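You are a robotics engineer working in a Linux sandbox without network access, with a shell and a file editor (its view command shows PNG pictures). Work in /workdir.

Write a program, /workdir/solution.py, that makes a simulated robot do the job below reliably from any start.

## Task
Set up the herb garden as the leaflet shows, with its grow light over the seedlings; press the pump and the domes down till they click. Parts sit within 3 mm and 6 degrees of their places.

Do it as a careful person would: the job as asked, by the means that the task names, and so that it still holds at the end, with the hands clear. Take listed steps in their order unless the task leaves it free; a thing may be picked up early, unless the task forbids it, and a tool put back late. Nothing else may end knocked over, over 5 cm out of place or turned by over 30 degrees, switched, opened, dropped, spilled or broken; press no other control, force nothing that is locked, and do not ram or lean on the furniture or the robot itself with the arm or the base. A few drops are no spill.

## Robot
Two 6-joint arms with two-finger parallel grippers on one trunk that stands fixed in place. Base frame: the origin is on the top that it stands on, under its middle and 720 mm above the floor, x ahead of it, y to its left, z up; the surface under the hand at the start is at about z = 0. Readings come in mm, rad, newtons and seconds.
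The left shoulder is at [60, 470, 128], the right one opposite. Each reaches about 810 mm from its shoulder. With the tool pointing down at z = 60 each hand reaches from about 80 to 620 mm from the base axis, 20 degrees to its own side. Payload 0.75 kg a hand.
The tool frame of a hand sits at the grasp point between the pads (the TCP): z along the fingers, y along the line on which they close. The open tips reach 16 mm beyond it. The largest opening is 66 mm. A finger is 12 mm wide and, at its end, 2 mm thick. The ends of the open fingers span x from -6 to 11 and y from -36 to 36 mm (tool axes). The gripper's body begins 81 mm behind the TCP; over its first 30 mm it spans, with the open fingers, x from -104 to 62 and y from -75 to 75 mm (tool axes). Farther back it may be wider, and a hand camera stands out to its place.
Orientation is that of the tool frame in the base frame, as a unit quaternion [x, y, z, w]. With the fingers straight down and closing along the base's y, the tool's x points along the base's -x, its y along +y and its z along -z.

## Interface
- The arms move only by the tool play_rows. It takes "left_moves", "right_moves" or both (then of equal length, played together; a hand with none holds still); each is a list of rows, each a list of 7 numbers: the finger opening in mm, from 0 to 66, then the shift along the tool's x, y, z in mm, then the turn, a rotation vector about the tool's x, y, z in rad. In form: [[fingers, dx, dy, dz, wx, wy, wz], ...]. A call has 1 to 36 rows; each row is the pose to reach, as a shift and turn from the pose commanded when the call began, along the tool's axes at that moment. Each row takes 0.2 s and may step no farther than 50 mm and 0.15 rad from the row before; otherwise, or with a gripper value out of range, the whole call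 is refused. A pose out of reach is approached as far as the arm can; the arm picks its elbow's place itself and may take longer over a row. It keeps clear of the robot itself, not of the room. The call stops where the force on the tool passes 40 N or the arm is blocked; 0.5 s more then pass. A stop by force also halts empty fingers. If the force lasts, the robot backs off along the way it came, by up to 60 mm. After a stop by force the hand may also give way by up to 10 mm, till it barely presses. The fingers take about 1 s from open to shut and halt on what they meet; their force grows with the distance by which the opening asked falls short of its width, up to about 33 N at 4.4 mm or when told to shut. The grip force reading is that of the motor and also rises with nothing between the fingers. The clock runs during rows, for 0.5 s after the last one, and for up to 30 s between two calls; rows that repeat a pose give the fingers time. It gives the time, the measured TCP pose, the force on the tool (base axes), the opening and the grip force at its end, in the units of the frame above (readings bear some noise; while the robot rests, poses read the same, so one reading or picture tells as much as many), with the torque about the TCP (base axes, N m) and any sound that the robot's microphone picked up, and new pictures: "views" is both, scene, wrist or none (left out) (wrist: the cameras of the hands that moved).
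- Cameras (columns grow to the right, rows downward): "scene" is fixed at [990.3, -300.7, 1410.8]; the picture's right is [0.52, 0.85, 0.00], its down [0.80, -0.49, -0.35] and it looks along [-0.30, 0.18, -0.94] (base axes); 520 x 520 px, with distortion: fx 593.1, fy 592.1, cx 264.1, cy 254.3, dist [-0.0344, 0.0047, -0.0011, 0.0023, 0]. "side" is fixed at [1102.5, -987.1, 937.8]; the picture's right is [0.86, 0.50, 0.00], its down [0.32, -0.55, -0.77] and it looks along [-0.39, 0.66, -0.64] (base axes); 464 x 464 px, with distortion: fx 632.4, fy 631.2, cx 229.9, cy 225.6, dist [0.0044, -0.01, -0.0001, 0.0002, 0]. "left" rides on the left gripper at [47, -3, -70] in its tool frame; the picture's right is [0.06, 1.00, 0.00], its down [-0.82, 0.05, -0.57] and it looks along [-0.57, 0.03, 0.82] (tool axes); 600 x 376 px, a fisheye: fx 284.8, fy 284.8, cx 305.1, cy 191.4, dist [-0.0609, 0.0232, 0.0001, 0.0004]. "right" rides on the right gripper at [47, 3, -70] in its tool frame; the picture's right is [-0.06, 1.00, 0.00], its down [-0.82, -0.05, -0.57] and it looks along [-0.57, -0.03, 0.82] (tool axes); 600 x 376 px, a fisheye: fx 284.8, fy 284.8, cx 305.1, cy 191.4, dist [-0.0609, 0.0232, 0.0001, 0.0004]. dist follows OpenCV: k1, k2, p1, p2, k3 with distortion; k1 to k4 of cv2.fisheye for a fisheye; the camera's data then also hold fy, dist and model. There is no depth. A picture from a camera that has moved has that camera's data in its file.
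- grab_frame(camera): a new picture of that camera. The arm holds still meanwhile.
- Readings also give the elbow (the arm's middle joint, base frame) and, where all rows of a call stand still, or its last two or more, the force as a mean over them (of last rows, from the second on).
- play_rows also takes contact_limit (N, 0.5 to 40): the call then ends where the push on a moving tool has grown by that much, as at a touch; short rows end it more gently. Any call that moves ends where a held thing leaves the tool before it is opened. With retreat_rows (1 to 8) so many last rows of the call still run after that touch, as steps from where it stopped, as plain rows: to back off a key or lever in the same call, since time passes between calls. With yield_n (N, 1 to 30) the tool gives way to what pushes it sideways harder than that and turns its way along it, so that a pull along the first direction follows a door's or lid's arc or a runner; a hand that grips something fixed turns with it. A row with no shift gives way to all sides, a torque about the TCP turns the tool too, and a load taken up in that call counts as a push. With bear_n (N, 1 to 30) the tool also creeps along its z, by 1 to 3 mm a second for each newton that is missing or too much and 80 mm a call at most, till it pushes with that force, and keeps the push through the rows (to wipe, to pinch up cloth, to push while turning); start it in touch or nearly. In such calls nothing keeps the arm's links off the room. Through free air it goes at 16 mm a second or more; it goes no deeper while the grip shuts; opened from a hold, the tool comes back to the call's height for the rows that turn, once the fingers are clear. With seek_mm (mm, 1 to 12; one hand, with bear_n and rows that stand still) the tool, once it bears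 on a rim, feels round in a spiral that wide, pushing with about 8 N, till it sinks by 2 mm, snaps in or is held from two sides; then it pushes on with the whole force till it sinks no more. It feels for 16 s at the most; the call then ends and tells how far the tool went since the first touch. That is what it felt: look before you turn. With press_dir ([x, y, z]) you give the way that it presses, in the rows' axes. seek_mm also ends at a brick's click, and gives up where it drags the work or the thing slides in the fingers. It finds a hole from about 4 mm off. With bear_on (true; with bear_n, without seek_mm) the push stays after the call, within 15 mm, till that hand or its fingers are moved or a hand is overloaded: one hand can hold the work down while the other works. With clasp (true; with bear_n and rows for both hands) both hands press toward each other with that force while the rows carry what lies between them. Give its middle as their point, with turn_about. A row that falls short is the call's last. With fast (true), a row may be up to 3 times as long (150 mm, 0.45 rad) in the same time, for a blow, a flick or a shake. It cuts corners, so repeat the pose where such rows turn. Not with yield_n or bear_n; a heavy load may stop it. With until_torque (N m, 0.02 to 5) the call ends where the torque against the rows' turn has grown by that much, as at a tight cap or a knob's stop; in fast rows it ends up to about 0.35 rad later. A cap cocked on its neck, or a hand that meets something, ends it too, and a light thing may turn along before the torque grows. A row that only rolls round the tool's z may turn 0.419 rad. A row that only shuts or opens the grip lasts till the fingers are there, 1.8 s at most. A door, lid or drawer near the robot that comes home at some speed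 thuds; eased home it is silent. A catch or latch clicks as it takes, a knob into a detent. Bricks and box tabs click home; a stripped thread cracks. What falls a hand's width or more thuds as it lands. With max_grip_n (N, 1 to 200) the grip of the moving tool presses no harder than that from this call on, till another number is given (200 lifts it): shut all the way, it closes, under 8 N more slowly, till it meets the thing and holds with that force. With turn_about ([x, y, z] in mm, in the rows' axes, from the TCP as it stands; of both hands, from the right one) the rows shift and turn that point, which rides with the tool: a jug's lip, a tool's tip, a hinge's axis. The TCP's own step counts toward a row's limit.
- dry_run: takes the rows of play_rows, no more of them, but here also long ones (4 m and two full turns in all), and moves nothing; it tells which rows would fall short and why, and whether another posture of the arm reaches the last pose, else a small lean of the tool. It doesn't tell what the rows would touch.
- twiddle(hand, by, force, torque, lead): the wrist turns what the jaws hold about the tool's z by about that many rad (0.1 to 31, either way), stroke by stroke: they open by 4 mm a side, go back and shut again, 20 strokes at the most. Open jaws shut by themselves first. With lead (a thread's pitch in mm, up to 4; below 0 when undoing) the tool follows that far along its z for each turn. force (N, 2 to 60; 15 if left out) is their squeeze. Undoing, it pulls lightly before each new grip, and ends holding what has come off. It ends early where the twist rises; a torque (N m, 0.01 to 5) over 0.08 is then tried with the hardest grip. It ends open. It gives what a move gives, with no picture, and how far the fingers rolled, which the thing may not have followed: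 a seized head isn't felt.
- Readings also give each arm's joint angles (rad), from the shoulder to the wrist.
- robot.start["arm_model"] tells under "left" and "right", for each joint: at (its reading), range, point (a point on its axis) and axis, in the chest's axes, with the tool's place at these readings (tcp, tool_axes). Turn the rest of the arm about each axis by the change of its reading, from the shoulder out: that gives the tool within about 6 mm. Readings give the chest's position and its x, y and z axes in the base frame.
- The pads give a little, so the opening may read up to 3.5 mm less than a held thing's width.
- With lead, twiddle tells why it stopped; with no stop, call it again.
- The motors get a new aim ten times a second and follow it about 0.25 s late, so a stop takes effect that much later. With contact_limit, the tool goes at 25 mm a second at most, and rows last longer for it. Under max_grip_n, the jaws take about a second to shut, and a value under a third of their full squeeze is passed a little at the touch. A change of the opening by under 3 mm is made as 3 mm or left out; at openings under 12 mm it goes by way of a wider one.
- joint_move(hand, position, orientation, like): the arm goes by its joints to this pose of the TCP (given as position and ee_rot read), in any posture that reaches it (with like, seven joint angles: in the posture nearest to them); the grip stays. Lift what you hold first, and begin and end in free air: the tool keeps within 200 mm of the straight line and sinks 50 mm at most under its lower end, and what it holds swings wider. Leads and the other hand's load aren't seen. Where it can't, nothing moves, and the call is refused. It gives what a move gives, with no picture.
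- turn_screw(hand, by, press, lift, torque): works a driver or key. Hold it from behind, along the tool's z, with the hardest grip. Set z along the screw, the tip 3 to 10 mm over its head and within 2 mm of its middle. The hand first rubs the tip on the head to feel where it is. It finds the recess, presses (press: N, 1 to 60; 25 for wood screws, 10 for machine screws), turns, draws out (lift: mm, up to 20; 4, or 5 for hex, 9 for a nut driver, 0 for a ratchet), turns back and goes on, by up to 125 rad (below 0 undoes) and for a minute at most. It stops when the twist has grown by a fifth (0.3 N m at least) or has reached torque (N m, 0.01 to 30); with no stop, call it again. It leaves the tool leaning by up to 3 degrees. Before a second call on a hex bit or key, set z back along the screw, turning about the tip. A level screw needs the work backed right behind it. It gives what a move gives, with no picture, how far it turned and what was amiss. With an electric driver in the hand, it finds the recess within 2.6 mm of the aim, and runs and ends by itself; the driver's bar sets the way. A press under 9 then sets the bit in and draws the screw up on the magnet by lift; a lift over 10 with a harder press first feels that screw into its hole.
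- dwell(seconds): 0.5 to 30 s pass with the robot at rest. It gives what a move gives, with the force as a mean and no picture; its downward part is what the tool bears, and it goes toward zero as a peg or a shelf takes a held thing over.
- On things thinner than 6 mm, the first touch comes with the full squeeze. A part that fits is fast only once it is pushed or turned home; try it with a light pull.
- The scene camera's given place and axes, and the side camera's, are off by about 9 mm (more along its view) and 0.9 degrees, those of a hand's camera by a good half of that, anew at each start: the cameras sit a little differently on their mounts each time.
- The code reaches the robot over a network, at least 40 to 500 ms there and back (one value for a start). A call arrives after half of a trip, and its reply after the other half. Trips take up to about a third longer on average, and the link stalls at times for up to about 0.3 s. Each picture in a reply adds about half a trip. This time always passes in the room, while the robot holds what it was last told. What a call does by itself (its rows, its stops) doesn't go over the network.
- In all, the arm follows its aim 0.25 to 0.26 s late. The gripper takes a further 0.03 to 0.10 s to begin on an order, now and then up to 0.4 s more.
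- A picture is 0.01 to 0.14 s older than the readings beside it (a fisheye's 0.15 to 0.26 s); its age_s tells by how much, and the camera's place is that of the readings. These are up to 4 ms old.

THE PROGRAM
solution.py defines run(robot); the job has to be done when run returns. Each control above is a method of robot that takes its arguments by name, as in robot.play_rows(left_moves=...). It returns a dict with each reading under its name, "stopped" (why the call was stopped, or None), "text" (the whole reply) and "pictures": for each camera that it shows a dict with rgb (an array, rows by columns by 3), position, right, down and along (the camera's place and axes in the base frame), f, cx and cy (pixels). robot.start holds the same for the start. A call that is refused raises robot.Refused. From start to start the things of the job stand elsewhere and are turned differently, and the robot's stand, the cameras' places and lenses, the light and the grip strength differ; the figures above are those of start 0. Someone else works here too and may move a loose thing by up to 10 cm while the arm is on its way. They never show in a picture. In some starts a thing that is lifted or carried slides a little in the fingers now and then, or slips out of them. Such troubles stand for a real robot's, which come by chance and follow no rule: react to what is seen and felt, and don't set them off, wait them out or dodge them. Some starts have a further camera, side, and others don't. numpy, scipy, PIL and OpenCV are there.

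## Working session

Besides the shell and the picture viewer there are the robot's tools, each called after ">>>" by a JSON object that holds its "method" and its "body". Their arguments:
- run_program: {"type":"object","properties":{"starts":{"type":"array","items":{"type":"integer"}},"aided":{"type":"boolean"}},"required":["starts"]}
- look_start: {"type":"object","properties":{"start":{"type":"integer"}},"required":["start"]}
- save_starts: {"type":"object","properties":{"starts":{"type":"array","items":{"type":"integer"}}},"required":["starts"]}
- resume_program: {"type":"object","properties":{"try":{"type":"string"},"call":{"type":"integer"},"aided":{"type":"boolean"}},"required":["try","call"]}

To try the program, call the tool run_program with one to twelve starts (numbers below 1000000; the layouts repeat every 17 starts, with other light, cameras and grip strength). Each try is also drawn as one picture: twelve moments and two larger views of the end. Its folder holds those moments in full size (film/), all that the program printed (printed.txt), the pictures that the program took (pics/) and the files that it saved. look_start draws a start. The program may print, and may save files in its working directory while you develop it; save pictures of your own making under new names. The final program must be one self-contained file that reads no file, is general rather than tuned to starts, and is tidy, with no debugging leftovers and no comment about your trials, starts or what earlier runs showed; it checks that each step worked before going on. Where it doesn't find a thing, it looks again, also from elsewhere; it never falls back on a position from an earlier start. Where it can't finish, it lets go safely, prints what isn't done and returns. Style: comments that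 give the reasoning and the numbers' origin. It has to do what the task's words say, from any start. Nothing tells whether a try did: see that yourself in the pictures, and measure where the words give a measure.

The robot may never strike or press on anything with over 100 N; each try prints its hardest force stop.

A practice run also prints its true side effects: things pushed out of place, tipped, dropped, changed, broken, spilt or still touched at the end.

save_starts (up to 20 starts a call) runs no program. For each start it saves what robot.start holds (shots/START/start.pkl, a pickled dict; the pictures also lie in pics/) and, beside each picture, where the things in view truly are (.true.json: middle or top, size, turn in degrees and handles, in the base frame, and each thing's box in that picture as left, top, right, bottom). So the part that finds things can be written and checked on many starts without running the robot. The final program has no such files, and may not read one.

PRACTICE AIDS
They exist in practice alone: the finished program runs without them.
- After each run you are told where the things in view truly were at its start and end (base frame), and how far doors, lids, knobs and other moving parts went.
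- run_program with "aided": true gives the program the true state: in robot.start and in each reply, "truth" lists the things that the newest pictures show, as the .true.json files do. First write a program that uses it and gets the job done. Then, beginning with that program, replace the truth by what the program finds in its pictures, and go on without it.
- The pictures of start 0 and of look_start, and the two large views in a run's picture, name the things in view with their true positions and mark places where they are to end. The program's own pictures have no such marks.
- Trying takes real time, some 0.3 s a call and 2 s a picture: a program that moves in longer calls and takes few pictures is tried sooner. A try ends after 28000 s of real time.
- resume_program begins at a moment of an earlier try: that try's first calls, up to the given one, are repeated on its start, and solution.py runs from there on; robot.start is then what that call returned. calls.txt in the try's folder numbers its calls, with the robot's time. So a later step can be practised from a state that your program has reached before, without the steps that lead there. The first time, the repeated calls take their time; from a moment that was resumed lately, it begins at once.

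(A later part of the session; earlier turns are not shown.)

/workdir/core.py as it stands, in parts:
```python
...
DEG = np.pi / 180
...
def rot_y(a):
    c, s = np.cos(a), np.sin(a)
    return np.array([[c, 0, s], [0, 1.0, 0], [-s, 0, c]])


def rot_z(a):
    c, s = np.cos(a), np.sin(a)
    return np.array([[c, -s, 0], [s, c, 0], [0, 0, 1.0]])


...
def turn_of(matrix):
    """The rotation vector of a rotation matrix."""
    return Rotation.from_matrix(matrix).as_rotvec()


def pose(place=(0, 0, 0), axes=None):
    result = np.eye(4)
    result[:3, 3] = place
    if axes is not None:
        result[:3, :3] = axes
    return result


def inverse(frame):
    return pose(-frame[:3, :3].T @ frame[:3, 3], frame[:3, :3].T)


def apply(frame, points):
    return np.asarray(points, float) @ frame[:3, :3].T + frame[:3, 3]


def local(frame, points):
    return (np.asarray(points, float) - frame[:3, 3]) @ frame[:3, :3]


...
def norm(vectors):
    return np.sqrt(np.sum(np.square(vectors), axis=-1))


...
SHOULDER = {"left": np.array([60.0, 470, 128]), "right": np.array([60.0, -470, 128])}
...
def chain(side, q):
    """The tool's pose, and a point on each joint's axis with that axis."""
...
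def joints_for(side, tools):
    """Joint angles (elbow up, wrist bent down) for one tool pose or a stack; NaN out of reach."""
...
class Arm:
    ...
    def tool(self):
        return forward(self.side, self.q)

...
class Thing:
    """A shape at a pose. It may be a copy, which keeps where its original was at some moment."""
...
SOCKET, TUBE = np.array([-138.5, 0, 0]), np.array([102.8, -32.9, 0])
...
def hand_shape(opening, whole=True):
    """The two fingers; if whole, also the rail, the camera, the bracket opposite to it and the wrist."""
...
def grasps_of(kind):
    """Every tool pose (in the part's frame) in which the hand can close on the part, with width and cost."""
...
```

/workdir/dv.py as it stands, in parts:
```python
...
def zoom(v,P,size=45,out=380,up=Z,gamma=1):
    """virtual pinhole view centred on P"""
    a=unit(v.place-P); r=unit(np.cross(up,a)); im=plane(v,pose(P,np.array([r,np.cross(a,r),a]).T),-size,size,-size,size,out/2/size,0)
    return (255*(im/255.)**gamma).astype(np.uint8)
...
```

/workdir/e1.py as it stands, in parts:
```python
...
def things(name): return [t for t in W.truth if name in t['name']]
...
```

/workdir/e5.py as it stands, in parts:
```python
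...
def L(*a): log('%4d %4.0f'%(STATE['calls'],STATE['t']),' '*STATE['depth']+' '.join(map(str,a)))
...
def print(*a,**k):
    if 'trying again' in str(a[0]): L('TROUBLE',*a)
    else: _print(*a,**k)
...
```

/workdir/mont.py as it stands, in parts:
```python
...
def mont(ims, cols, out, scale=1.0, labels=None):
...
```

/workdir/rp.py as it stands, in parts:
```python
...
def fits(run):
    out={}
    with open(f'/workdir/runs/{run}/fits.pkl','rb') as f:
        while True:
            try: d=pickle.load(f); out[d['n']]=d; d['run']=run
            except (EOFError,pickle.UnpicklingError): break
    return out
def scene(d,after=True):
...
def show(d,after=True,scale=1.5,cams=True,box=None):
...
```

View /workdir/view/a.png

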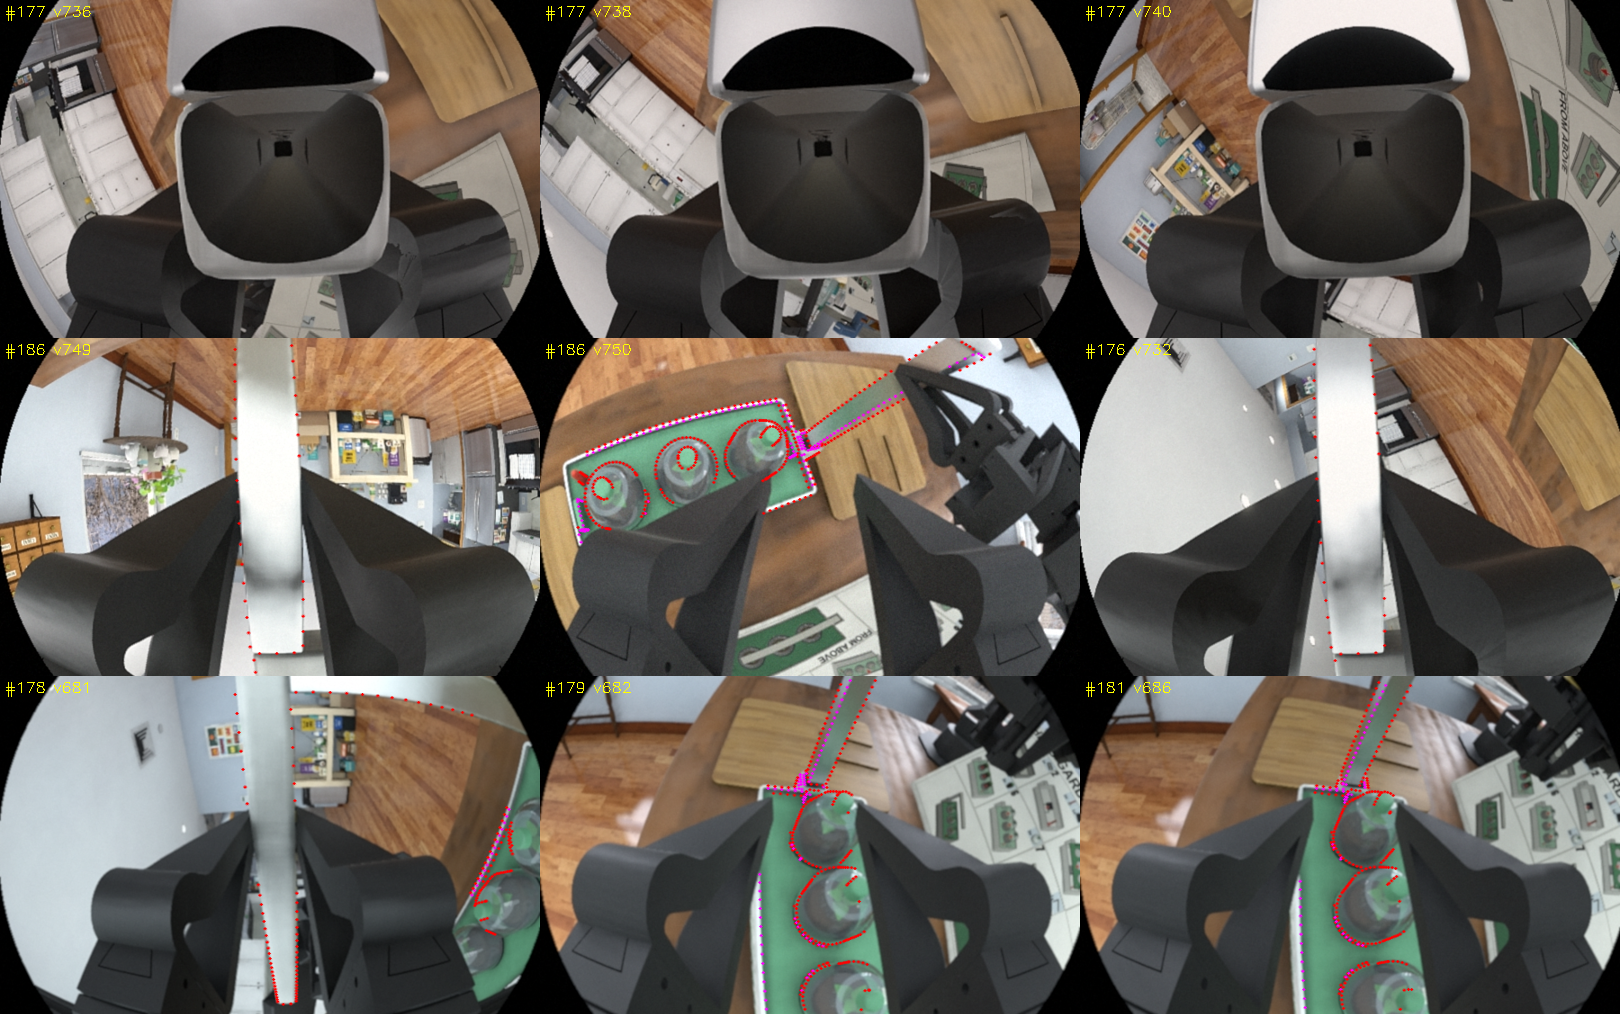

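```bash
cd /workdir && cat > /tmp/a.py <<'E'
from rp import *
for s in (0,6,9,14):
    F=fits('012_start%d'%s); last=None; k=0
    print('==',s)
    for n,d in F.items():
        if len(d['views'])==2 and len(d['freedoms'])==2 and d['things'][d['freedoms'][1][0][0]][0]=='light':
            T={t['name']:t for t in d['truth']}; L=T.get('grow light'); K=T.get('herb garden tank')
            if not L or not K: continue
            tk=[b for kk,a,b in d['things'].values() if kk=='tank'][0]; lp=d['things'][d['freedoms'][1][0][0]][2]
            Ft=pose(np.r_[K['centre'][:2],0],rot_z(K['yaw']*DEG))@pose(13.8*X)
            lt=Thing('light',inverse(tk)@lp); c=lt.corners; tool=inverse(tk)@d['views'][0]['cover'][0][1]
            if k==0: print('tool axes in tank frame x',tool[:3,0].round(1),'y',tool[:3,1].round(1),'z',tool[:3,2].round(1),'at',tool[:3,3].round(),'watcher',(inverse(tk)@d['cams'][1])[:3,3].round(), L.get('handles'))
            k+=1
            if k<13: print(d['calls'],'true',local(Ft,L['centre']).round(),L['size'],'yaw',L['yaw']-K['yaw'],'tilt',L['tilt'],L['foot_top_z'],'| est',((c.min(0)+c.max(0))/2).round(),'foot',lt.pose[:3,3].round(1),(turn_of(lt.pose[:3,:3])/DEG).round(1),'tank',K['centre'][:2],K['yaw'],K['tilt'])
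E
./py /tmp/a.py | cut -c1-220
```

```text
== 0
tool axes in tank frame x [-1.  0. -0.] y [ 0.  0. -1.] z [-0. -1. -0.] at [-73.   5. 363.] watcher [ 48. -70. 274.] None
675 true [-27.  -1. 266.] [237.0, 18.0, 212.0] yaw -1.0 tilt 0 [159.0, 373.0] | est [-27.  -1. 265.] foot [-135.     0.6  157.6] [ 0.1 -0.5 -0.8] tank [465.0, -40.0] 94.0 0
== 6
== 9
tool axes in tank frame x [0.9 0.1 0.5] y [-0.  -1.   0.1] z [ 0.5 -0.1 -0.8] at [-130.   21.  369.] watcher [-23.  55. 195.] None
822 true [-42.   9. 271.] [237.0, 18.0, 212.0] yaw -1.0 tilt 8 [161.0, 380.0] | est [-45.   9. 274.] foot [-145.8   -3.1  163.8] [-6.8 -2.5 -0.9] tank [463.0, -26.0] 87.0 0
825 true [-30.   2. 205.] [237.0, 18.0, 212.0] yaw -1.0 tilt 1 [97.0, 312.0] | est [-30.   2. 207.] foot [-140.7    0.7  100.6] [-0.7  0.7 -0. ] tank [463.0, -26.0] 87.0 0
831 true [-29.   0. 198.] [237.0, 18.0, 212.0] yaw 0.0 tilt 0 [91.0, 304.0] | est [-29.   2. 202.] foot [-131.6    3.1   91.3] [ 0.9 -2.1  0.1] tank [463.0, -26.0] 87.0 0
836 true [-33.  -3. 193.] [237.0, 18.0, 212.0] yaw -1.0 tilt 2 [83.0, 303.0] | est [-33.  -3. 198.] foot [-146.4   -4.6   92. ] [-1.   2.2 -0.3] tank [463.0, -26.0] 87.0 0
839 true [-29.   1. 196.] [237.0, 18.0, 212.0] yaw 0.0 tilt 0 [89.0, 302.0] | est [-29.   0. 197.] foot [-139.     0.4   90.1] [0.  0.2 0. ] tank [463.0, -26.0] 87.0 0
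842 true [-29.   0. 184.] [237.0, 18.0, 212.0] yaw 0.0 tilt 0 [78.0, 290.0] | est [-30.  -1. 186.] foot [-140.5   -0.7   79.3] [-0.1  0.5 -0.2] tank [463.0, -26.0] 87.0 0
850 true [-29.   0. 135.] [237.0, 18.0, 212.0] yaw 0.0 tilt 1 [27.0, 242.0] | est [-28.  -0. 137.] foot [-135.5    0.6   29.8] [ 0.2 -0.5 -0.3] tank [463.0, -26.0] 87.0 0
854 true [-29.   0. 135.] [237.0, 18.0, 212.0] yaw -1.0 tilt 1 [28.0, 242.0] | est [-27.   1. 139.] foot [-131.6    1.5   29.1] [-0.  -1.6 -0.5] tank [463.0, -26.0] 87.0 0
858 true [-29.   1. 135.] [237.0, 18.0, 212.0] yaw -1.0 tilt 1 [27.0, 242.0] | est [-28.   1. 138.] foot [-134.6    0.2   29.5] [-0.5 -0.9 -0.4] tank [463.0, -26.0] 87.0 0
861 true [-29.   1. 136.] [237.0, 18.0, 212.0] yaw 0.0 tilt 1 [29.0, 242.0] | est [-29.   1. 139.] foot [-133.     0.5   29.2] [-0.5 -1.8 -0.3] tank [463.0, -26.0] 87.0 0
865 true [-31.   1. 198.] [237.0, 18.0, 212.0] yaw 1.0 tilt 1 [89.0, 306.0] | est [-29.   1. 204.] foot [-130.     2.9   92.4] [ 0.8 -2.5  0.4] tank [463.0, -26.0] 86.0 0
870 true [-35.  -2. 191.] [237.0, 18.0, 212.0] yaw 0.0 tilt 4 [78.0, 305.0] | est [-34.  -3. 200.] foot [-150.9   -5.2   93.4] [-1.3  3.9 -0.1] tank [463.0, -26.0] 86.0 0
== 14
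```

```bash
cd /workdir && cat > /tmp/a.py <<'E'
from rp import *
for s in (0,6,14):
    F=fits('012_start%d'%s); K=None; k=0
    print('==',s)
    for n,d in F.items():
        T={t['name']:t for t in d['truth']}; K=T.get('herb garden tank',K)
        if len(d['views'])==2 and len(d['freedoms'])==2 and d['things'][d['freedoms'][1][0][0]][0]=='light':
            L=T.get('grow light')
            tk=[b for kk,a,b in d['things'].values() if kk=='tank'][0]; lp=d['things'][d['freedoms'][1][0][0]][2]
            Ft=pose(np.r_[K['centre'][:2],0],rot_z(K['yaw']*DEG))@pose(13.8*X)
            lt=Thing('light',inverse(tk)@lp); c=lt.corners; tool=inverse(tk)@d['views'][0]['cover'][0][1]
            if k==0: print('tool axes in tank frame x',tool[:3,0].round(1),'y',tool[:3,1].round(1),'z',tool[:3,2].round(1),'at',tool[:3,3].round(),'watcher',(inverse(tk)@d['cams'][1])[:3,3].round(), list(T))
            k+=1
            if k<6: print(d['calls'],L and (local(Ft,L['centre']).round(),L['yaw']-K['yaw'],L['tilt'],L['foot_top_z']),'| est',((c.min(0)+c.max(0))/2).round(),'foot',lt.pose[:3,3].round(1),(turn_of(lt.pose[:3,:3])/DEG).round(1))
ims=[]
for s,c in ((14,865),(14,868),(6,797),(9,831),(0,698)):
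    F=fits('012_start%d'%s)
    for n,d in F.items():
        if d['calls']==c and len(d['views'])==2:
            V,S,FR=scene(d); v=V[1]; v.pose=d['cams'][1]; P=apply(FR[0].things[0].pose,SOCKET+95*Z)
            ims.append(zoom(v,P,50,380)); ims.append(cv2.resize(show(d,True,1)[1],(606,380)))
cv2.imwrite('view/a.png',np.vstack([np.hstack(ims[0:4]),np.hstack(ims[4:8])]))
E
./py /tmp/a.py | cut -c1-260
```

```text
== 0
tool axes in tank frame x [-1.  0. -0.] y [ 0.  0. -1.] z [-0. -1. -0.] at [-73.   5. 363.] watcher [ 48. -70. 274.] ['herb garden tank', 'level float', 'garden deck', 'net pot', 'basil seedling', 'grow light', 'water pump', 'seedling dome', 'seedling board', 
675 (array([-27.,  -1., 266.]), -1.0, 0, [159.0, 373.0]) | est [-27.  -1. 265.] foot [-135.     0.6  157.6] [ 0.1 -0.5 -0.8]
== 6
== 14Traceback (most recent call last):
  File "/tmp/a.py", line 22, in <module>
    cv2.imwrite('view/a.png',np.vstack([np.hstack(ims[0:4]),np.hstack(ims[4:8])]))
                                                            ~~~~~~~~~^^^^^^^^^^
    return _nx.concatenate(arrs, 1, dtype=dtype, casting=casting)
           ~~~~~~~~~~~~~~~^^^^^^^^^^^^^^^^^^^^^^^^^^^^^^^^^^^^^^^
ValueError: need at least one array to concatenate
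```

View /workdir/view/a.png

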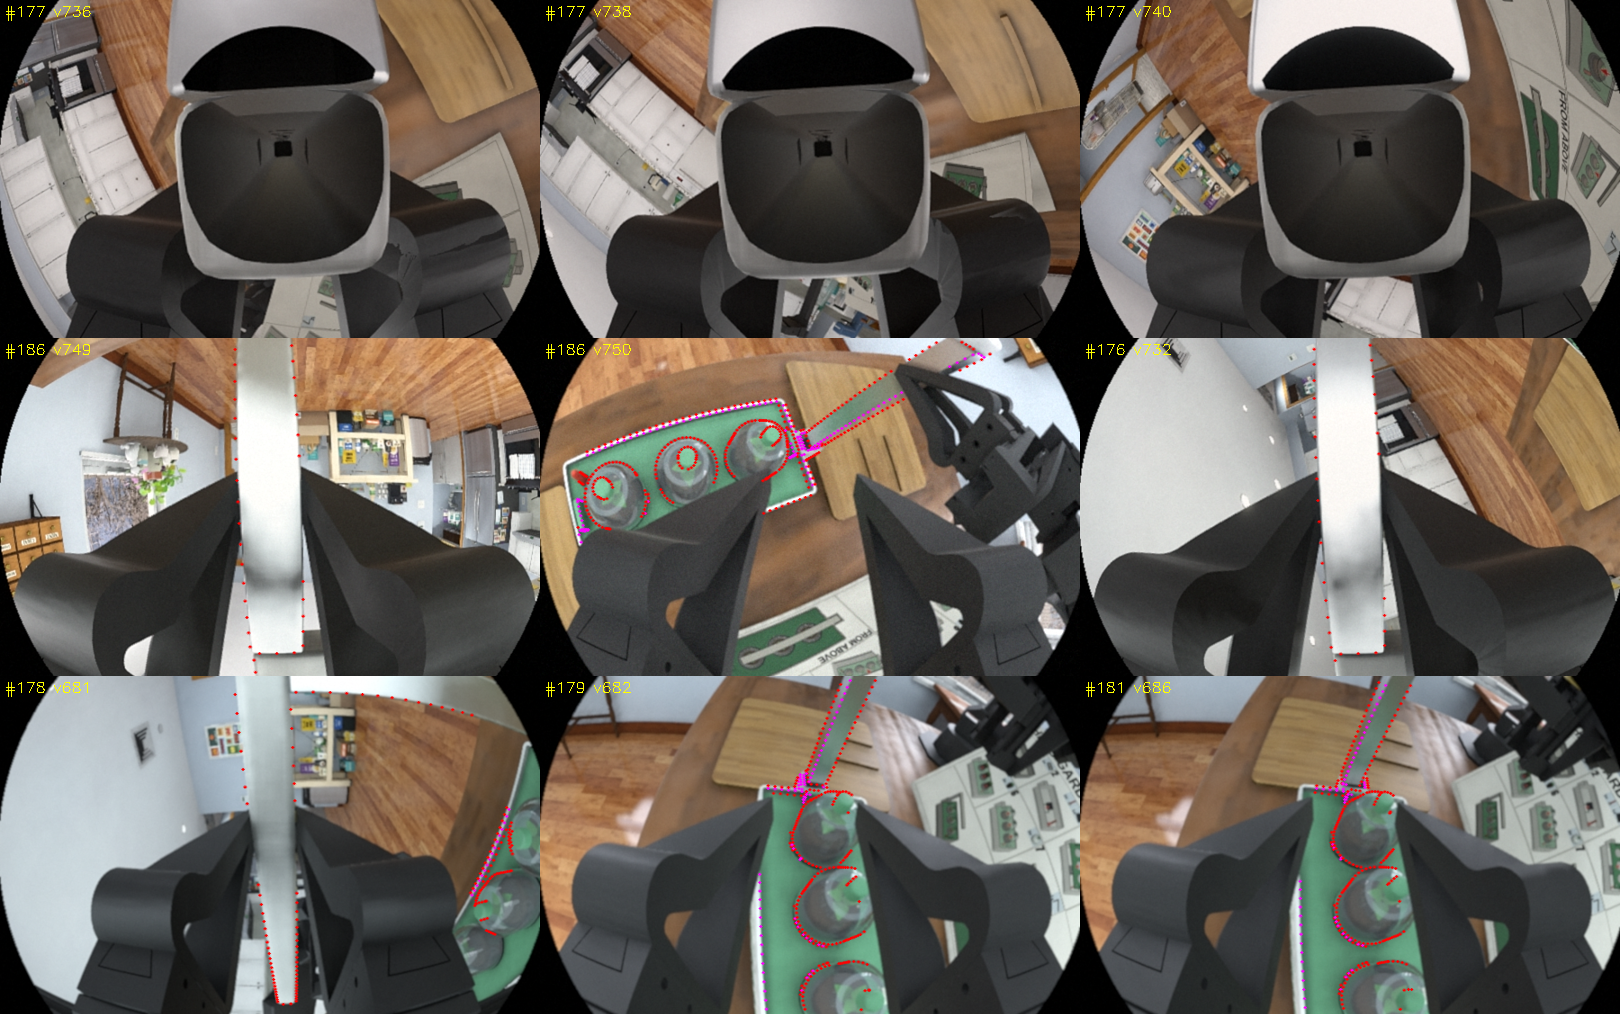

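```bash
cd /workdir && for s in 6 14; do sed -n '/step 13/,$p' runs/012_start$s/log.txt | sed -n '/insert R/,$p' | head -9 | cut -c1-150; done;  sed -n '/step 13/,$p' runs/012_start2/log.txt | grep -v "fit#" | sed -n '9,40p' | cut -c1-130; cat > /tmp/a.py <<'E'
from rp import *
ims=[]
for s,cs in ((14,(865,)),(6,(797,)),(9,(830,831)),(0,(698,))):
    F=fits('012_start%d'%s)
    for n,d in F.items():
        if d['calls'] in cs and len(d['views'])==1: ims+=show(d,True,.9)
mont(ims[:6],3,'view/a.png')
E
./py /tmp/a.py
```

```text
 767 1428 insert R [-138.5    0.     6. ]
 771 1437  fit#202 [769, 771] tank 0.91[1.  0.9] d[ 0.4 -0.9  1.9] r[0.1 0.1 0. ]
 773 1449  =watch True
 774 1449   fit#203 [774] tank 0.00[1.] d[-0.  0. -0.] r[-0. -0. -0.] | light 0.77[0.9] d[-0.3  0.1 -0.1] r[ 0.1 -0.1  0.1]
 775 1449   fit#204 [775] tank 0.42[0.8] d[-0. -0. -0.] r[-0.  0. -0.]
 775 1449  =sight off [ -1.   -0.4 151.6] tilt [ 0.7 -0.5 -0.2] w 17.2 slip [ 2.7 -0.7  0.5]
 777 1452   fit#205 [777] tank 0.00[1.] d[0. 0. 0.] r[ 0. -0.  0.] | light 0.78[0.9] d[ 0.1 -0.  -0.1] r[-0. -0. -0.]
 778 1452   fit#206 [778] tank 0.40[0.8] d[ 0. -0. -0.] r[-0.  0. -0.]
 778 1452  =sight off [ 1.4  0.  88.7] tilt [ 0.5 -0.1 -0. ] w 17.2 slip [ 2.8 -0.7  0.5]
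 849 1667 insert R [-138.5    0.     6. ]
 853 1676  fit#248 [851, 853] tank 0.77[0.9 0.7] d[-0.1 -0.7 -1.2] r[ 0.1 -0.1  0. ]
 856 1696  =watch True
 857 1696   fit#249 [857] tank 0.00[1.] d[ 0. -0. -0.] r[-0.  0. -0.] | light 0.80[0.9] d[ 1.2 -0.  -0.9] r[-0.2 -0.9 -0.3]
 858 1696   fit#250 [858] tank 0.46[0.7] d[-0.  0.  0.] r[ 0.  0. -0.]
 858 1696  =sight off [  0.1  -1.7 144.7] tilt [-0.1  0.4 -0.2] w 17.3 slip [ 1.3  0.3 -0.3]
 860 1699   fit#251 [860] tank 0.00[1.] d[ 0. -0. -0.] r[-0. -0.  0.] | light 0.81[0.9] d[-0.4  0.   0.3] r[0.1 0.1 0.1]
 861 1699   fit#252 [861] tank 0.48[0.7] d[-0.  0.  0.] r[ 0.  0. -0.]
 861 1699  =sight off [ 1.5  1.8 88.2] tilt [ 0.7 -0.4 -0.2] w 17.3 slip [ 1.   0.6 -0.2]
 742 1597  =sight off [  1.6   1.9 151.7] tilt [ 1.  -0.7  0.1] w 17.3 slip [-0.3  0.7  0.9]
 745 1601  =sight off [-1.4 -1.1 97.4] tilt [-0.2 -0.5 -0.1] w 17.2 slip [0.1 0.6 0.9]
 747 1606  enter R [-138.5    0.     6. ] True 79
 750 1608   =sight off [-2.4  1.  84.1] tilt [ 0.4  0.4 -0.2] w 17.2 slip [-0.3  0.9  1.2]
 752 1613   tap [-0.4  1.1  0.3]
 754 1613    =sight off [ 0.  -0.2 71.8] tilt [-0.3  0.4  0.3] w 17.2 slip [0.4 0.8 0.7]
 754 1613   =reached 71.9
 760 1626    =lower False [ 0.8  0.6 25.5]
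 762 1626     =sight off [-0.4 -0.8 22.6] tilt [0.4 0.4 0.4] w 17.3 slip [-2.7  0.9  0.9]
 762 1626    =reached 22.7
 763 1630    =push -5.0 [ 492.6 -159.1  178.1] F[3.8, 4.0, 4.0]
 764 1631    =lower False [ 1.2 -0.1 26.3]
 766 1631     =sight off [ 0.5 -1.7 22. ] tilt [-0.1 -0.2  0.2] w 17.3 slip [-4.2  1.2  0.5]
 766 1631    =reached 22.1
 767 1635    =push -8.0 [ 491.7 -159.3  177.8] F[4.8, 2.1, 5.8]
 768 1637    =lower False [ 0.4 -0.6 25.6]
 770 1637     =sight off [ 0.4 -2.4 21.8] tilt [-0.7 -0.3  0.2] w 17.3 slip [-4.8  1.7  0.4]
 770 1637    =reached 22.0
 771 1640    =push -8.0 [ 491.1 -159.6  178.2] F[4.1, -0.3, 3.9]
 773 1640     =sight off [ 0.2 -1.7 22.1] tilt [-0.6 -0.5  0.1] w 17.2 slip [-3.9  2.2  0.6]
 773 1640    =reached 22.3
 774 1644   =press_home False h 22.0
 777 1647   =sight off [-0.6  1.5 83.4] tilt [ 0.1 -0.1 -0.5] w 17.2 slip [-3.4  2.3  1.4]
 780 1654   tap [0.1 0.5 5.2]
 782 1654    =sight off [ 0.6 -2.8 77. ] tilt [-1.  -0.1  0.2] w 17.2 slip [-3.1  2.2  1.2]
 782 1654   =reached 77.2
 785 1658   =sight off [-0.9  1.1 85.4] tilt [-0.   0.1 -0.3] w 17.2 slip [-3.4  2.1  1.3]
 789 1666   tap [-0.1  0.2  0.4]
 791 1666    =sight off [-0.5 -0.2 72.1] tilt [0.1 0.3 0.3] w 17.2 slip [-3.2  2.   1.1]
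 791 1666   =reached 72.2
 797 1679    =lower False [ 0.7 -0.1 25.7]
 799 1679     =sight off [-0.1 -1.2 22.1] tilt [ 0.1 -0.   0.7] w 17.2 slip [-5.4  2.1  0.5]
```

View /workdir/view/a.png

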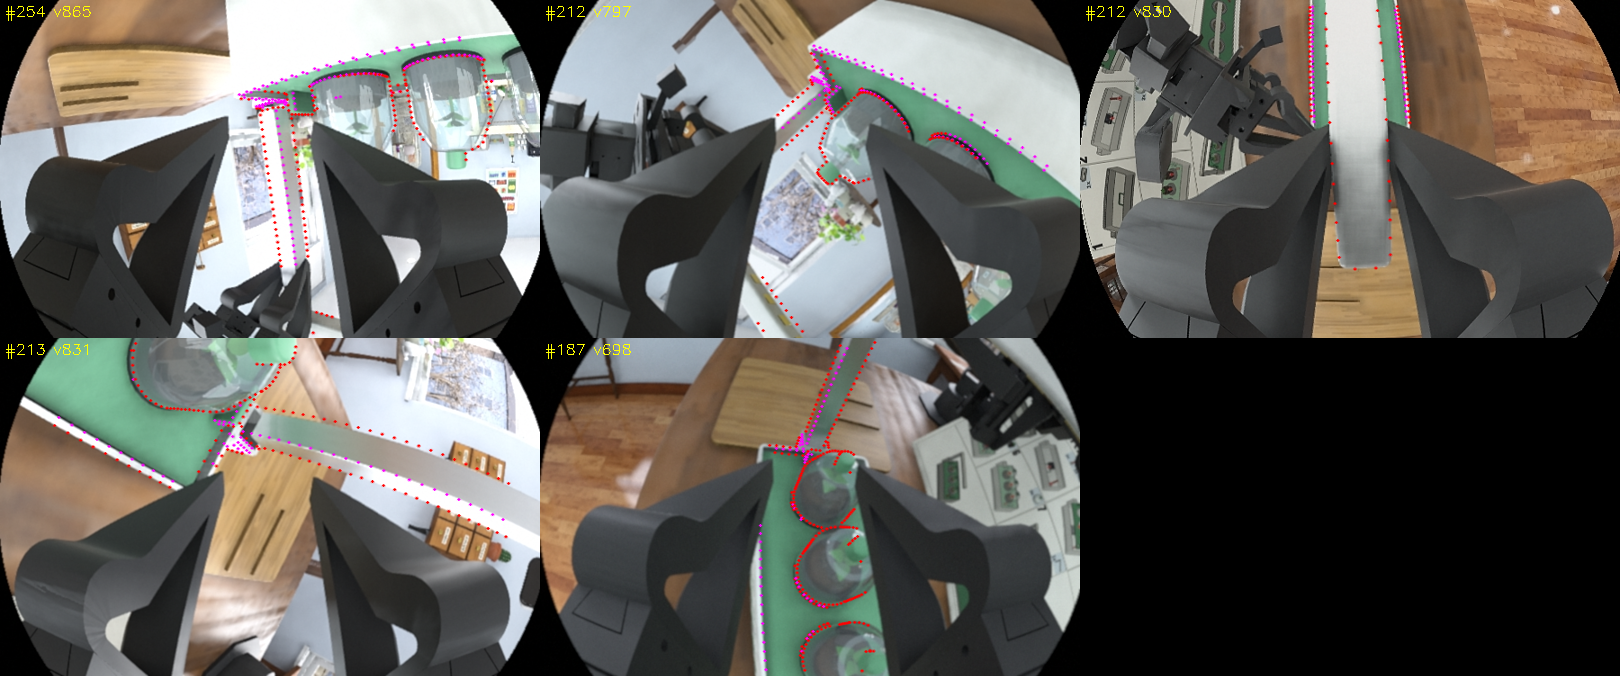

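```bash
cd /workdir && sed -n '/step 3/,$p' runs/012_start7/log.txt | grep -v "fit#\|^  File\|^    " | cut -c1-150 | head -36; echo; sed -n '/step 1/,$p' runs/012_start16/log.txt | grep -v "fit#\|^  File\|^    \|=sight\|tap\|=lower" | cut -c1-150 | head -34; for s in 0 2 5 6 9 14; do echo "== $s"; sed '/step 13/,$d' runs/012_start$s/log.txt | grep "TROUBLE\|REPLY\|find_again" | grep -v "heard: snap'\]" | cut -c1-150; done
```

```text
 215  403 ######## step 3 deck cpu 30
 215  403 =plan [R [[-111.     4.1   26.1] 5.60] None]
 215  403 lift R deck[ 322.2 -322.9   24.9] [[-111.     4.1   26.1] 5.60]
 230  436     REPLY None ["right hand out of reach, approached as far as the arm can: row 4 (row 4: the arm would meet the robot's body; short by 4.0 
 231  436     REPLY None ["right hand out of reach, approached as far as the arm can: row 1 (row 1: the arm would meet the robot's body; short by 6.0 
 232  437     REPLY None ["right hand out of reach, approached as far as the arm can: row 1 (row 1: the arm would meet the robot's body; short by 5.0 
 233  438     REPLY None ["right hand out of reach, approached as far as the arm can: row 1 (row 1: the arm would meet the robot's body; short by 6.0 
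 234  439     REPLY None ["right hand out of reach, approached as far as the arm can: row 1 (row 1: the arm would meet the robot's body; short by 6.0 
 234  439   !! grip Trouble("something is in the hand's way")
 234  439  !! lift Trouble("something is in the hand's way")
 234  439 TROUBLE something is in the hand's way; trying again
 234  439 recover deck[ 322.6 -323.    25.7] False
 234  439 =plan [R [[-111.     4.1   26.1] 5.60] None]
 234  439 lift R deck[ 322.6 -323.    25.7] [[-111.     4.1   26.1] 5.60]
 243  456     REPLY None ["right hand out of reach, approached as far as the arm can: row 4 (row 4: the arm would meet the robot's body; short by 8.0 
 244  457     REPLY None ["right hand out of reach, approached as far as the arm can: row 1 (row 1: the arm would meet the robot's body; short by 8.0 
 245  457     REPLY None ["right hand out of reach, approached as far as the arm can: row 1 (row 1: the arm would meet the robot's body; short by 6.0 
 246  458     REPLY None ["right hand out of reach, approached as far as the arm can: row 1 (row 1: the arm would meet the robot's body; short by 6.0 
 247  459     REPLY None ["right hand out of reach, approached as far as the arm can: row 1 (row 1: the arm would meet the robot's body; short by 6.0 
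 247  459   !! grip Trouble("something is in the hand's way")
 247  459  !! lift Trouble("something is in the hand's way")
 247  459 TROUBLE something is in the hand's way; trying again
 247  459 recover deck[ 322.7 -323.    25.7] False
 247  459 =plan [R [[-111.     4.1   26.1] 5.60] None]
 247  459 lift R deck[ 322.7 -323.    25.7] [[-111.     4.1   26.1] 5.60]
 256  476     REPLY None ["right hand out of reach, approached as far as the arm can: row 4 (row 4: the arm would meet the robot's body; short by 3.0 
 257  477     REPLY None ["right hand out of reach, approached as far as the arm can: row 1 (row 1: the arm would meet the robot's body; short by 6.0 
 258  477     REPLY None ["right hand out of reach, approached as far as the arm can: row 1 (row 1: the arm would meet the robot's body; short by 6.0 
 259  478     REPLY None ["right hand out of reach, approached as far as the arm can: row 1 (row 1: the arm would meet the robot's body; short by 6.0 
 260  479     REPLY None ["right hand out of reach, approached as far as the arm can: row 1 (row 1: the arm would meet the robot's body; short by 6.0 
 260  479   !! grip Trouble("something is in the hand's way")
 260  479  !! lift Trouble("something is in the hand's way")
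 260  479 TROUBLE something is in the hand's way; trying again
 260  479 recover deck[ 322.4 -322.9   25.9] False
 260  479 =plan [R [[-111.     4.1   26.1] 5.60] None]
 260  479 lift R deck[ 322.4 -322.9   25.9] [[-111.     4.1   26.1] 5.60]

  68  150 ######## step 1 float cpu 21
  68  150 =plan [R [[ -2.2  -3.9 103.1] 7.70] None]
  68  150 lift R float[ 601.8 -234.8   58.9] [[ -2.2  -3.9 103.1] 7.70]
  74  185  find_again tank[499.8  30.8  42.9]
  83  204   search tank None
  94  237   search tank None
 155  369   search tank [586.   3.  43.] 0.80 up 1.00
 155  369  !! lift Trouble('the tank was not where it had been')
 155  369 TROUBLE the tank was not where it had been; trying again
 155  369 recover float[ 601.8 -234.8   58.9] False
 155  369 =plan [R [[ -4.7   2.7 102.4] 7.70] None]
 155  369 lift R float[ 601.8 -234.8   58.9] [[ -4.7   2.7 102.4] 7.70]
 173  407  =grip opening 6.8 lean 23 camup 0.4 at [ 1. -0. 94.]
 175  409 insert R [102.8 -32.9   6. ]
 177  419  =watch True
 185  427  enter R [102.8 -32.9   6. ] True 22
 191  434   =reached 17.3
 194  438    =reached -0.2
 195  439   =press_home True h 0.1
 203  455 =sits True off [ 0.4 -0.5 -0.5] tilt [-1.4 -0.2  0.1] TRUE [102. -32.] z[6.0, 111.0] t0
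 203  455 ######## step 2 pump cpu 33
 203  455 =plan None
 203  455 TROUBLE no way to take a pump; trying again
 203  455 =plan None
 203  455 TROUBLE no way to take a pump; trying again
 203  455 =plan None
 203  455 TROUBLE no way to take a pump; trying again
 203  455 =plan None
 203  455 TROUBLE no way to take a pump; trying again
 203  455 =plan None
 203  455 TROUBLE no way to take a pump; trying again
 203  455 =plan None
 203  455 TROUBLE no way to take a pump; trying again
Traceback (most recent call last):
== 0
 283  544   find_again pot[ 505.1 -331.4   36.2]
 292  565 TROUBLE the pot was not where it had been; trying again
== 2
== 5
== 6
== 9
 374  663   find_again pot[ 483.1 -397.1   35.8]
 382  681 TROUBLE the pot was not where it had been; trying again
 466  852    REPLY stopped in row 5 (left hand): the held thing left the tool; the commanded pose is now the measured one ['stopped in row 5 (left han
 466  852 TROUBLE stopped in row 5 (left hand): the held thing left the tool; the commanded pose is now the measured one; trying again
 467  853  find_again seedling[333.4  58.   43.2]
 493  906    REPLY stopped in row 5 (left hand): the held thing left the tool; the commanded pose is now the measured one ['stopped in row 5 (left han
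 493  906 TROUBLE stopped in row 5 (left hand): the held thing left the tool; the commanded pose is now the measured one; trying again
 494  908  find_again seedling[339.4  63.4  44.5]
== 14
 352  671 TROUBLE the deck won't go in; trying again
```

```bash
cd /workdir && grep -h "find_again" runs/011_start*/log.txt | head; grep -h "REPLY" runs/012_start7/log.txt | sed -n 2,3p | cut -c1-420; sed -n '/step 3/,/step 4/p' runs/012_start14/log.txt | grep "=plan\|=grip\|=watch\|=sight\|=reached\|hand_over\|set_down\|sits" | cut -c1-120 | head -42; cat > /tmp/a.py <<'E'
from rp import *
F=fits('012_start7')
d=[d for d in F.values() if d['calls']<=230][-1]; V,S,FR=scene(d); deck=FR[0].things[0]
G,W,C=grasps_of('deck'); tool0=V[-1].cover[0].pose; tool=tool0@pose(35*Z)
print('backed',tool0[:3,3].round(),'z',tool[:3,2].round(2),'x',tool[:3,0].round(2),'q',(joints_for('right',tool)/DEG).round())
for t in (tool0,tool):
    sk=apply(t,hand_shape(22).skin); r=norm(sk[:,:2]-SHOULDER['right'][:2]); i=r.argmin(); print(r.min().round(),sk[i].round(),hand_shape(22).skin[i].round(),'wrist',chain('right',joints_for('right',t))[1][4].round())
    q=joints_for('right',t); up=pose(SHOULDER['right'],rot_z(q[0])@rot_y(q[1])); L=local(up,sk); print(' upper arm frame min x',L[L[:,2]>-50][:,0].min().round())
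E
./py /tmp/a.py
```

```text
 367  645   find_again deck[509.2  85.2  91.3]
 447  816    !! find_again Lost("can't find the deck again")
    self.find_again(thing)
  File "solution.py", line 1770, in find_again
 121  275   find_again deck[ 414.8 -274.    25.7]
 445  880  find_again deck[495.2  16.6 121.2]
 531 1075   !! find_again Lost("can't find the deck again")
    self.find_again(part)
  File "solution.py", line 1770, in find_again
 230  436     REPLY None ["right hand out of reach, approached as far as the arm can: row 4 (row 4: the arm would meet the robot's body; short by 4.0 mm and 0.0 rad)"]
 231  436     REPLY None ["right hand out of reach, approached as far as the arm can: row 1 (row 1: the arm would meet the robot's body; short by 6.0 mm and 0.017 rad)"]
 224  487 =plan [R [[-111.     0.1   23.3] 5.60] [[508.6 -19.9 366.5] [[111.   -1.3  23.2] 5.60]]]
 236  514  =grip opening 5.1 lean 16 camup -0.3 at [-111.    0.   13.]
 238  516 hand_over R [508.6 -19.9 366.5] [111.   -1.3  23.2] 5.60
 257  558  =grip opening 5.1 lean 88 camup -0.3 at [111.  -0.  13.]
 263  577  =watch True
 265  577  =sight off [ 0.1 -0.4 51.2] tilt [ 0.6 -0.6 -0.5] w 5.1 slip [-3.1  0.1 -0.1]
 268  580  =sight off [ 0.8 -0.6 40.2] tilt [ 0.5 -0.5  0.1] w 5.1 slip [-3.   0.  -0.3]
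 272  584   =sight off [ 0.9 -0.3 40.3] tilt [ 0.  -0.2  0.1] w 5.1 slip [-3.   0.  -0.5]
 275  588    =sight off [ 0.6 -0.2 31.2] tilt [-0.3 -0.1 -0. ] w 5.1 slip [-2.9 -0.1 -0.8]
 275  588   =reached 31.6
 278  591   =sight off [-0.  -1.3 17.4] tilt [-0.1 -0.2  0.3] w 5.1 slip [-2.9 -0.  -0.8]
 282  595    =sight off [ 0.8 -0.5  8.8] tilt [-0.1  0.2  0.1] w 5.1 slip [-3. -0. -0.]
 282  595   =reached 9.3
 285  598   =sight off [ 0.4 -0.9 16.3] tilt [ 0.  -0.   0.3] w 5.1 slip [-2.8 -0.1 -0.3]
 288  601    =sight off [0.2 0.6 7.9] tilt [0.4 0.  0.1] w 5.1 slip [-2.8 -0.  -0.4]
 288  601   =reached 8.3
 291  604   =sight off [ 0.1  0.8 17.3] tilt [-0.5 -0.2 -0.4] w 5.1 slip [-2.7 -0.  -0.6]
 296  610    =sight off [-1.  -2.6  8. ] tilt [-0.8  0.3 -0. ] w 5.1 slip [-2.6  0.  -0.1]
 296  610   =reached 9.3
 299  613   =sight off [-0.2 -0.6 15.3] tilt [-0.1 -0.1 -0.1] w 5.1 slip [-2.7 -0.  -0.1]
 302  616    =sight off [-0.8 -2.9  7.6] tilt [-1.1  0.4  0.3] w 5.1 slip [-2.4 -0.   0. ]
 302  616   =reached 9.4
 305  619   =sight off [ 0.1  0.4 15.2] tilt [-0.4  0.  -0.1] w 5.1 slip [-2.3 -0.1  0.1]
 308  622    =sight off [-0.5 -0.1  8.1] tilt [-0.3  0.9  0.1] w 5.1 slip [-2.6 -0.2  1.4]
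 308  622   =reached 10.3
 311  625   =sight off [ 2.7  0.6 13.5] tilt [-0.2 -0.7  0.2] w 5.1 slip [-2.4 -0.2  0.3]
 315  630    =sight off [ 0.3 -1.4  8.3] tilt [-0.6  0.3  0.1] w 5.1 slip [-2.5 -0.2  0.7]
 315  630   =reached 9.6
 318  633   =sight off [-1.1  0.7 15.1] tilt [-0.  -0.1 -0.2] w 5.1 slip [-2.4 -0.1  0.5]
 321  636    =sight off [-2.4  0.1  7.2] tilt [ 0.   1.1 -0.3] w 5.1 slip [-2.9 -0.2  2.2]
 321  636   =reached 9.5
 324  639   =sight off [ 5.  -1.7 11.7] tilt [ 0.  -1.   0.1] w 5.1 slip [-2.9 -0.1  0.4]
 328  643   =sight off [ 1.6 -1.6 15.3] tilt [-0.1 -0.2  0.1] w 5.1 slip [-2.6 -0.1 -0.2]
 331  646    =sight off [ 1.  -2.5  6.9] tilt [-1.4  0.3 -0.1] w 5.1 slip [-2.5  0.1  0.5]
 331  646   =reached 8.8
 334  649   =sight off [-0.2  2.8 12.3] tilt [-0.1 -0.2  0.1] w 5.1 slip [-2.2 -0.1  0.5]
 338  653    =sight off [-1.5  1.   8.3] tilt [ 0.8  0.4 -0. ] w 5.1 slip [-2.6 -0.   0.8]
 338  653   =reached 9.9
 341  656   =sight off [ 1.7  1.1 13.3] tilt [-0.  -0.1 -0. ] w 5.1 slip [-2.5 -0.1  0.4]
 344  660    =sight off [ 1.4 -0.2  5.3] tilt [ 0.1 -1.2  0.3] w 5.3 slip [-2.3  0.3 -2.6]
 344  660   =reached 7.9
 347  663   =sight off [-1.5 -1.2 14.5] tilt [-0.2  0.  -0.5] w 5.3 slip [-2.4  0.2 -2.3]
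backed [ 220. -378.   63.] z [ 0.37 -0.31 -0.88] x [-0.52  0.71 -0.47] q [ 55. -16. 154. -38.  51. 135.]
95.0 [ 139. -417.  157.] [ -30.  -77. -100.] wrist [ 146. -316.  238.]
 upper arm frame min x 81.0
101.0 [ 139. -408.  101.] [  3. -77. -89.] wrist [ 159. -327.  208.]
 upper arm frame min x 78.0
```

```bash
cd /workdir && for s in 0 2 5 6 9 14; do echo "== $s: $(awk '/######## step/{if(k)printf "%s:%d/%d ",k,n,p; k=$6; n=0;p=0} /  tap/{n++} /=push/{p++} END{print k":"n}' runs/012_start$s/log.txt)"; done; for s in 0 2 5 6 9 14; do grep "=sits" runs/012_start$s/log.txt | awk '{$1="";$2="";print}' | sed 's/TRUE.*//; s/  */ /g; s/=sits//; s/tilt//' | tr '\n' ';' | cut -c1-700; echo; done; cat > /tmp/a.py <<'E'
from rp import *
F=fits('012_start14'); ims=[]
for n,d in F.items():
    if d['calls'] in (288,) and len(d['views'])==2: ims+=show(d,True,1.4)
mont(ims,2,'view/a.png')
for n,d in F.items():
    if 278<=d['calls']<=311 and len(d['views'])==2:
        T={t['name']:t for t in d['truth']}; print(d['calls'],[(k[-4:],t['centre'],t['yaw'],t['tilt'],t['foot_top_z']) for k,t in T.items() if 'tank' in k or k=='garden deck'])
E
./py /tmp/a.py
```

```text
== 0: float:1/0 pump:1/5 deck:2/0 pot:0/0 pot:0/0 pot:0/0 seedling:0/0 seedling:0/0 seedling:0/0 dome:2/5 dome:1/4 dome:3/5 light:11
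== 2: float:1/0 pump:1/6 deck:2/0 pot:0/0 pot:0/0 pot:0/0 seedling:0/0 seedling:0/0 seedling:0/0 dome:2/4 dome:1/5 dome:1/5 light:5
== 5: float:1/0 pump:1/6 deck:2/0 pot:0/0 pot:0/0 pot:0/0 seedling:0/0 seedling:0/0 seedling:0/0 dome:1/5 dome:1/5 dome:1/6 light:0
== 6: float:1/0 pump:1/4 deck:3/0 pot:0/0 pot:0/0 pot:0/0 seedling:0/0 seedling:0/0 seedling:0/0 dome:2/4 dome:4/5 dome:1/5 light:11
== 9: float:1/1 pump:1/5 deck:8/0 pot:0/0 pot:0/0 pot:0/0 seedling:0/0 seedling:0/0 seedling:0/0 dome:1/5 dome:1/4 dome:1/5 light:4
== 14: float:1/0 pump:1/5 deck:14/0 pot:0/0 pot:0/0 pot:0/0 seedling:0/0 seedling:0/0 seedling:0/0 dome:3/3 dome:1/5 dome:1/4 light:11
  True off [-0.5 0.4 -1.1]  [ 0.2 0.3 -0.1] ;  True off [-0.5 -0.1 0.1]  [0. 0.4 0.8] ;  True off [ 0. 1.1 -0.2]  [ 0. 0.1 -0. ] ;  True off [-0.6 0.4 -0.3]  [ 0.1 -0.1 0. ] ;  True off [-0.1 -0.2 -0.3]  [-0.3 -0.5 0. ] ;  True off [-0.5 1.1 -0.4]  [0.5 0.4 0. ] ;  True off [-0.1 -0. 0.4]  [ 0. -0.1 -0. ] ;  True off [ 0.2 -1. 0.9]  [ 0.6 -0.1 0. ] ;  True off [0.2 0. 0.6]  [0. 0.1 0. ] ;  True off [-0.6 2.8 -1.4]  [ 0.8 -0.3 0. ] ;  True off [-0.7 -0.5 -0.7]  [0.3 0. 0.1] ;  True off [-0.8 1.2 -0.8]  [1. 0.5 0.1] ;

  True off [ 0.1 0.5 -0.5]  [ 0.2 -0. 0. ] ;  True off [ 0.5 0. -0.4]  [ 0. 0.1 -0.3] ;  True off [ 1.6 -0.9 -0.1]  [ 0.3 0.1 -0.2] ;  False off [ 2.2 -2. -0.2]  [0.3 0.1 0. ] ;  True off [ 0.3 1. -0.2]  [0.1 0.1 0. ] ;  True off [ 0.3 0.5 -0.3]  [-0.5 -0. -0.1] ;  True off [-0.6 0.6 1. ]  [ 0.1 -0.4 0. ] ;  True off [ 1. -0.7 0.7]  [0.7 0.6 0. ] ;  True off [-0.2 0.5 0.7]  [-0.9 -0.3 0. ] ;  True off [ 0.4 -1.9 0.1]  [ 0. -1.4 0.2] ;  True off [-0.7 -3.4 -1. ]  [-1.1 0.7 0.1] ;  True off [-0.6 -1.7 -1.3]  [-1. 0.2 -0.1] ;

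  True off [ 0.1 -0.2 -1.7]  [ 0.2 -0.4 0. ] ;  True off [-0. 0.1 -0.1]  [ 0.2 -0.2 0.3] ;  True off [ 0.8 -0.9 -0.1]  [-0. -0.1 0.1] ;  True off [-0.1 1.3 -0.2]  [-0. -0.2 0. ] ;  True off [ 0.2 -0. -0.3]  [-0.1 0.2 -0. ] ;  True off [-0.3 0.1 -0.1]  [ 0.4 0.2 -0. ] ;  True off [ 0.5 -0.2 0.7]  [0.1 0.2 0.1] ;  True off [ 0.1 -0. 1.5]  [-0.1 0.1 0.1] ;  True off [-0.6 -0.5 1.1]  [-0.2 -0.6 -0.1] ;  True off [-0.3 0.2 -1.2]  [ 0. 0.4 -0. ] ;  True off [-0. 2.5 -0.8]  [-0.1 0.7 0. ] ;  True off [-1.1 0.7 -0.3]  [-0.3 0.9 -0. ] ;

  True off [-0.1 0.2 -0.4]  [ 0.2 0.6 -0.2] ;  True off [ 0. 0.3 -0.5]  [ 0.7 -0.2 0.9] ;  True off [-0.7 0.4 -0.3]  [ 0.1 -0.3 -0.1] ;  True off [ 0.8 0. -0.3]  [ 0.2 0.2 -0. ] ;  True off [-0.9 0.4 -0.5]  [ 0.4 -0.3 -0. ] ;  True off [-1.6 0.3 -0.2]  [0.2 0.1 0.1] ;  True off [-1. -0.2 1.1]  [-0. -1.2 0. ] ;  True off [-0.9 -0.2 1.1]  [-0. -0.8 0. ] ;  True off [0.3 0.4 1.2]  [-0.3 0.3 0. ] ;  True off [ 1.8 1.1 -1.1]  [ 0.8 -0.6 0. ] ;  True off [ 1. 1.2 -0.1]  [ 1.5 -0.8 0.1] ;  True off [-0.3 -0.4 -0.7]  [ 0.1 0.6 -0.3] ;

  True off [ 0.3 -0.9 0. ]  [-0.1 -0.3 0. ] ;  True off [0.1 0.1 0.1]  [-0. -0.1 0.1] ;  True off [ 1.4 -0.6 0.1]  [-0. 0.1 -0.1] ;  True off [-1.7 0.6 -0.5]  [-0.2 -0.1 0. ] ;  True off [-0. 0.1 -0.1]  [ 0. 0.1 -0.1] ;  True off [ 0.1 1.8 -0.3]  [-0.1 0. 0. ] ;  True off [-0.4 1. 0.9]  [-0.9 -0.4 0. ] ;  True off [0.6 0.7 0.2]  [-0.2 0.5 -0.1] ;  True off [0.2 0.3 1.1]  [-0.5 -0.1 0. ] ;  True off [ 1.9 -0.3 -1. ]  [ 0.2 -0.5 0. ] ;  True off [2.4 1.4 0.1]  [ 1.3 -0.5 -0.2] ;  True off [ 1.9 1.5 -1.6]  [ 0.8 -0.9 0. ] ;

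  True off [-0.2 0.7 -0.5]  [-0.6 0. 0. ] ;  True off [ 0. 0.1 -0.2]  [ 0.2 0.1 -0.5] ;  True off [ 0.5 0.5 -0. ]  [-0.1 -0.2 0.1] ;  True off [ 0.1 -0. -0. ]  [ 0. -0. -0.] ;  True off [-0.7 0.5 -0.1]  [0. 0.1 0. ] ;  True off [-0.6 1.4 -0.2]  [-0.2 -0. -0. ] ;  True off [-1.8 -0.4 1. ]  [-0.2 -0.9 0. ] ;  True off [0.9 0.4 1.3]  [-0.2 -0.4 -0. ] ;  True off [-1.3 0.9 0.5]  [-0.6 -0.7 -0. ] ;  True off [-1.8 -3. -0.3]  [-0.5 2. -0. ] ;  True off [ 1.8 -0.5 -0.7]  [-0.2 0.3 0.2] ;  True off [-0.4 0.1 -0.7]  [0.6 0.5 0. ] ;

288 [('tank', [490.0, 70.0, 43.0], 92.0, 0, [0.0, 85.0]), ('deck', [489.0, 84.0, 95.0], 92.0, 1, [83.0, 107.0])]
```

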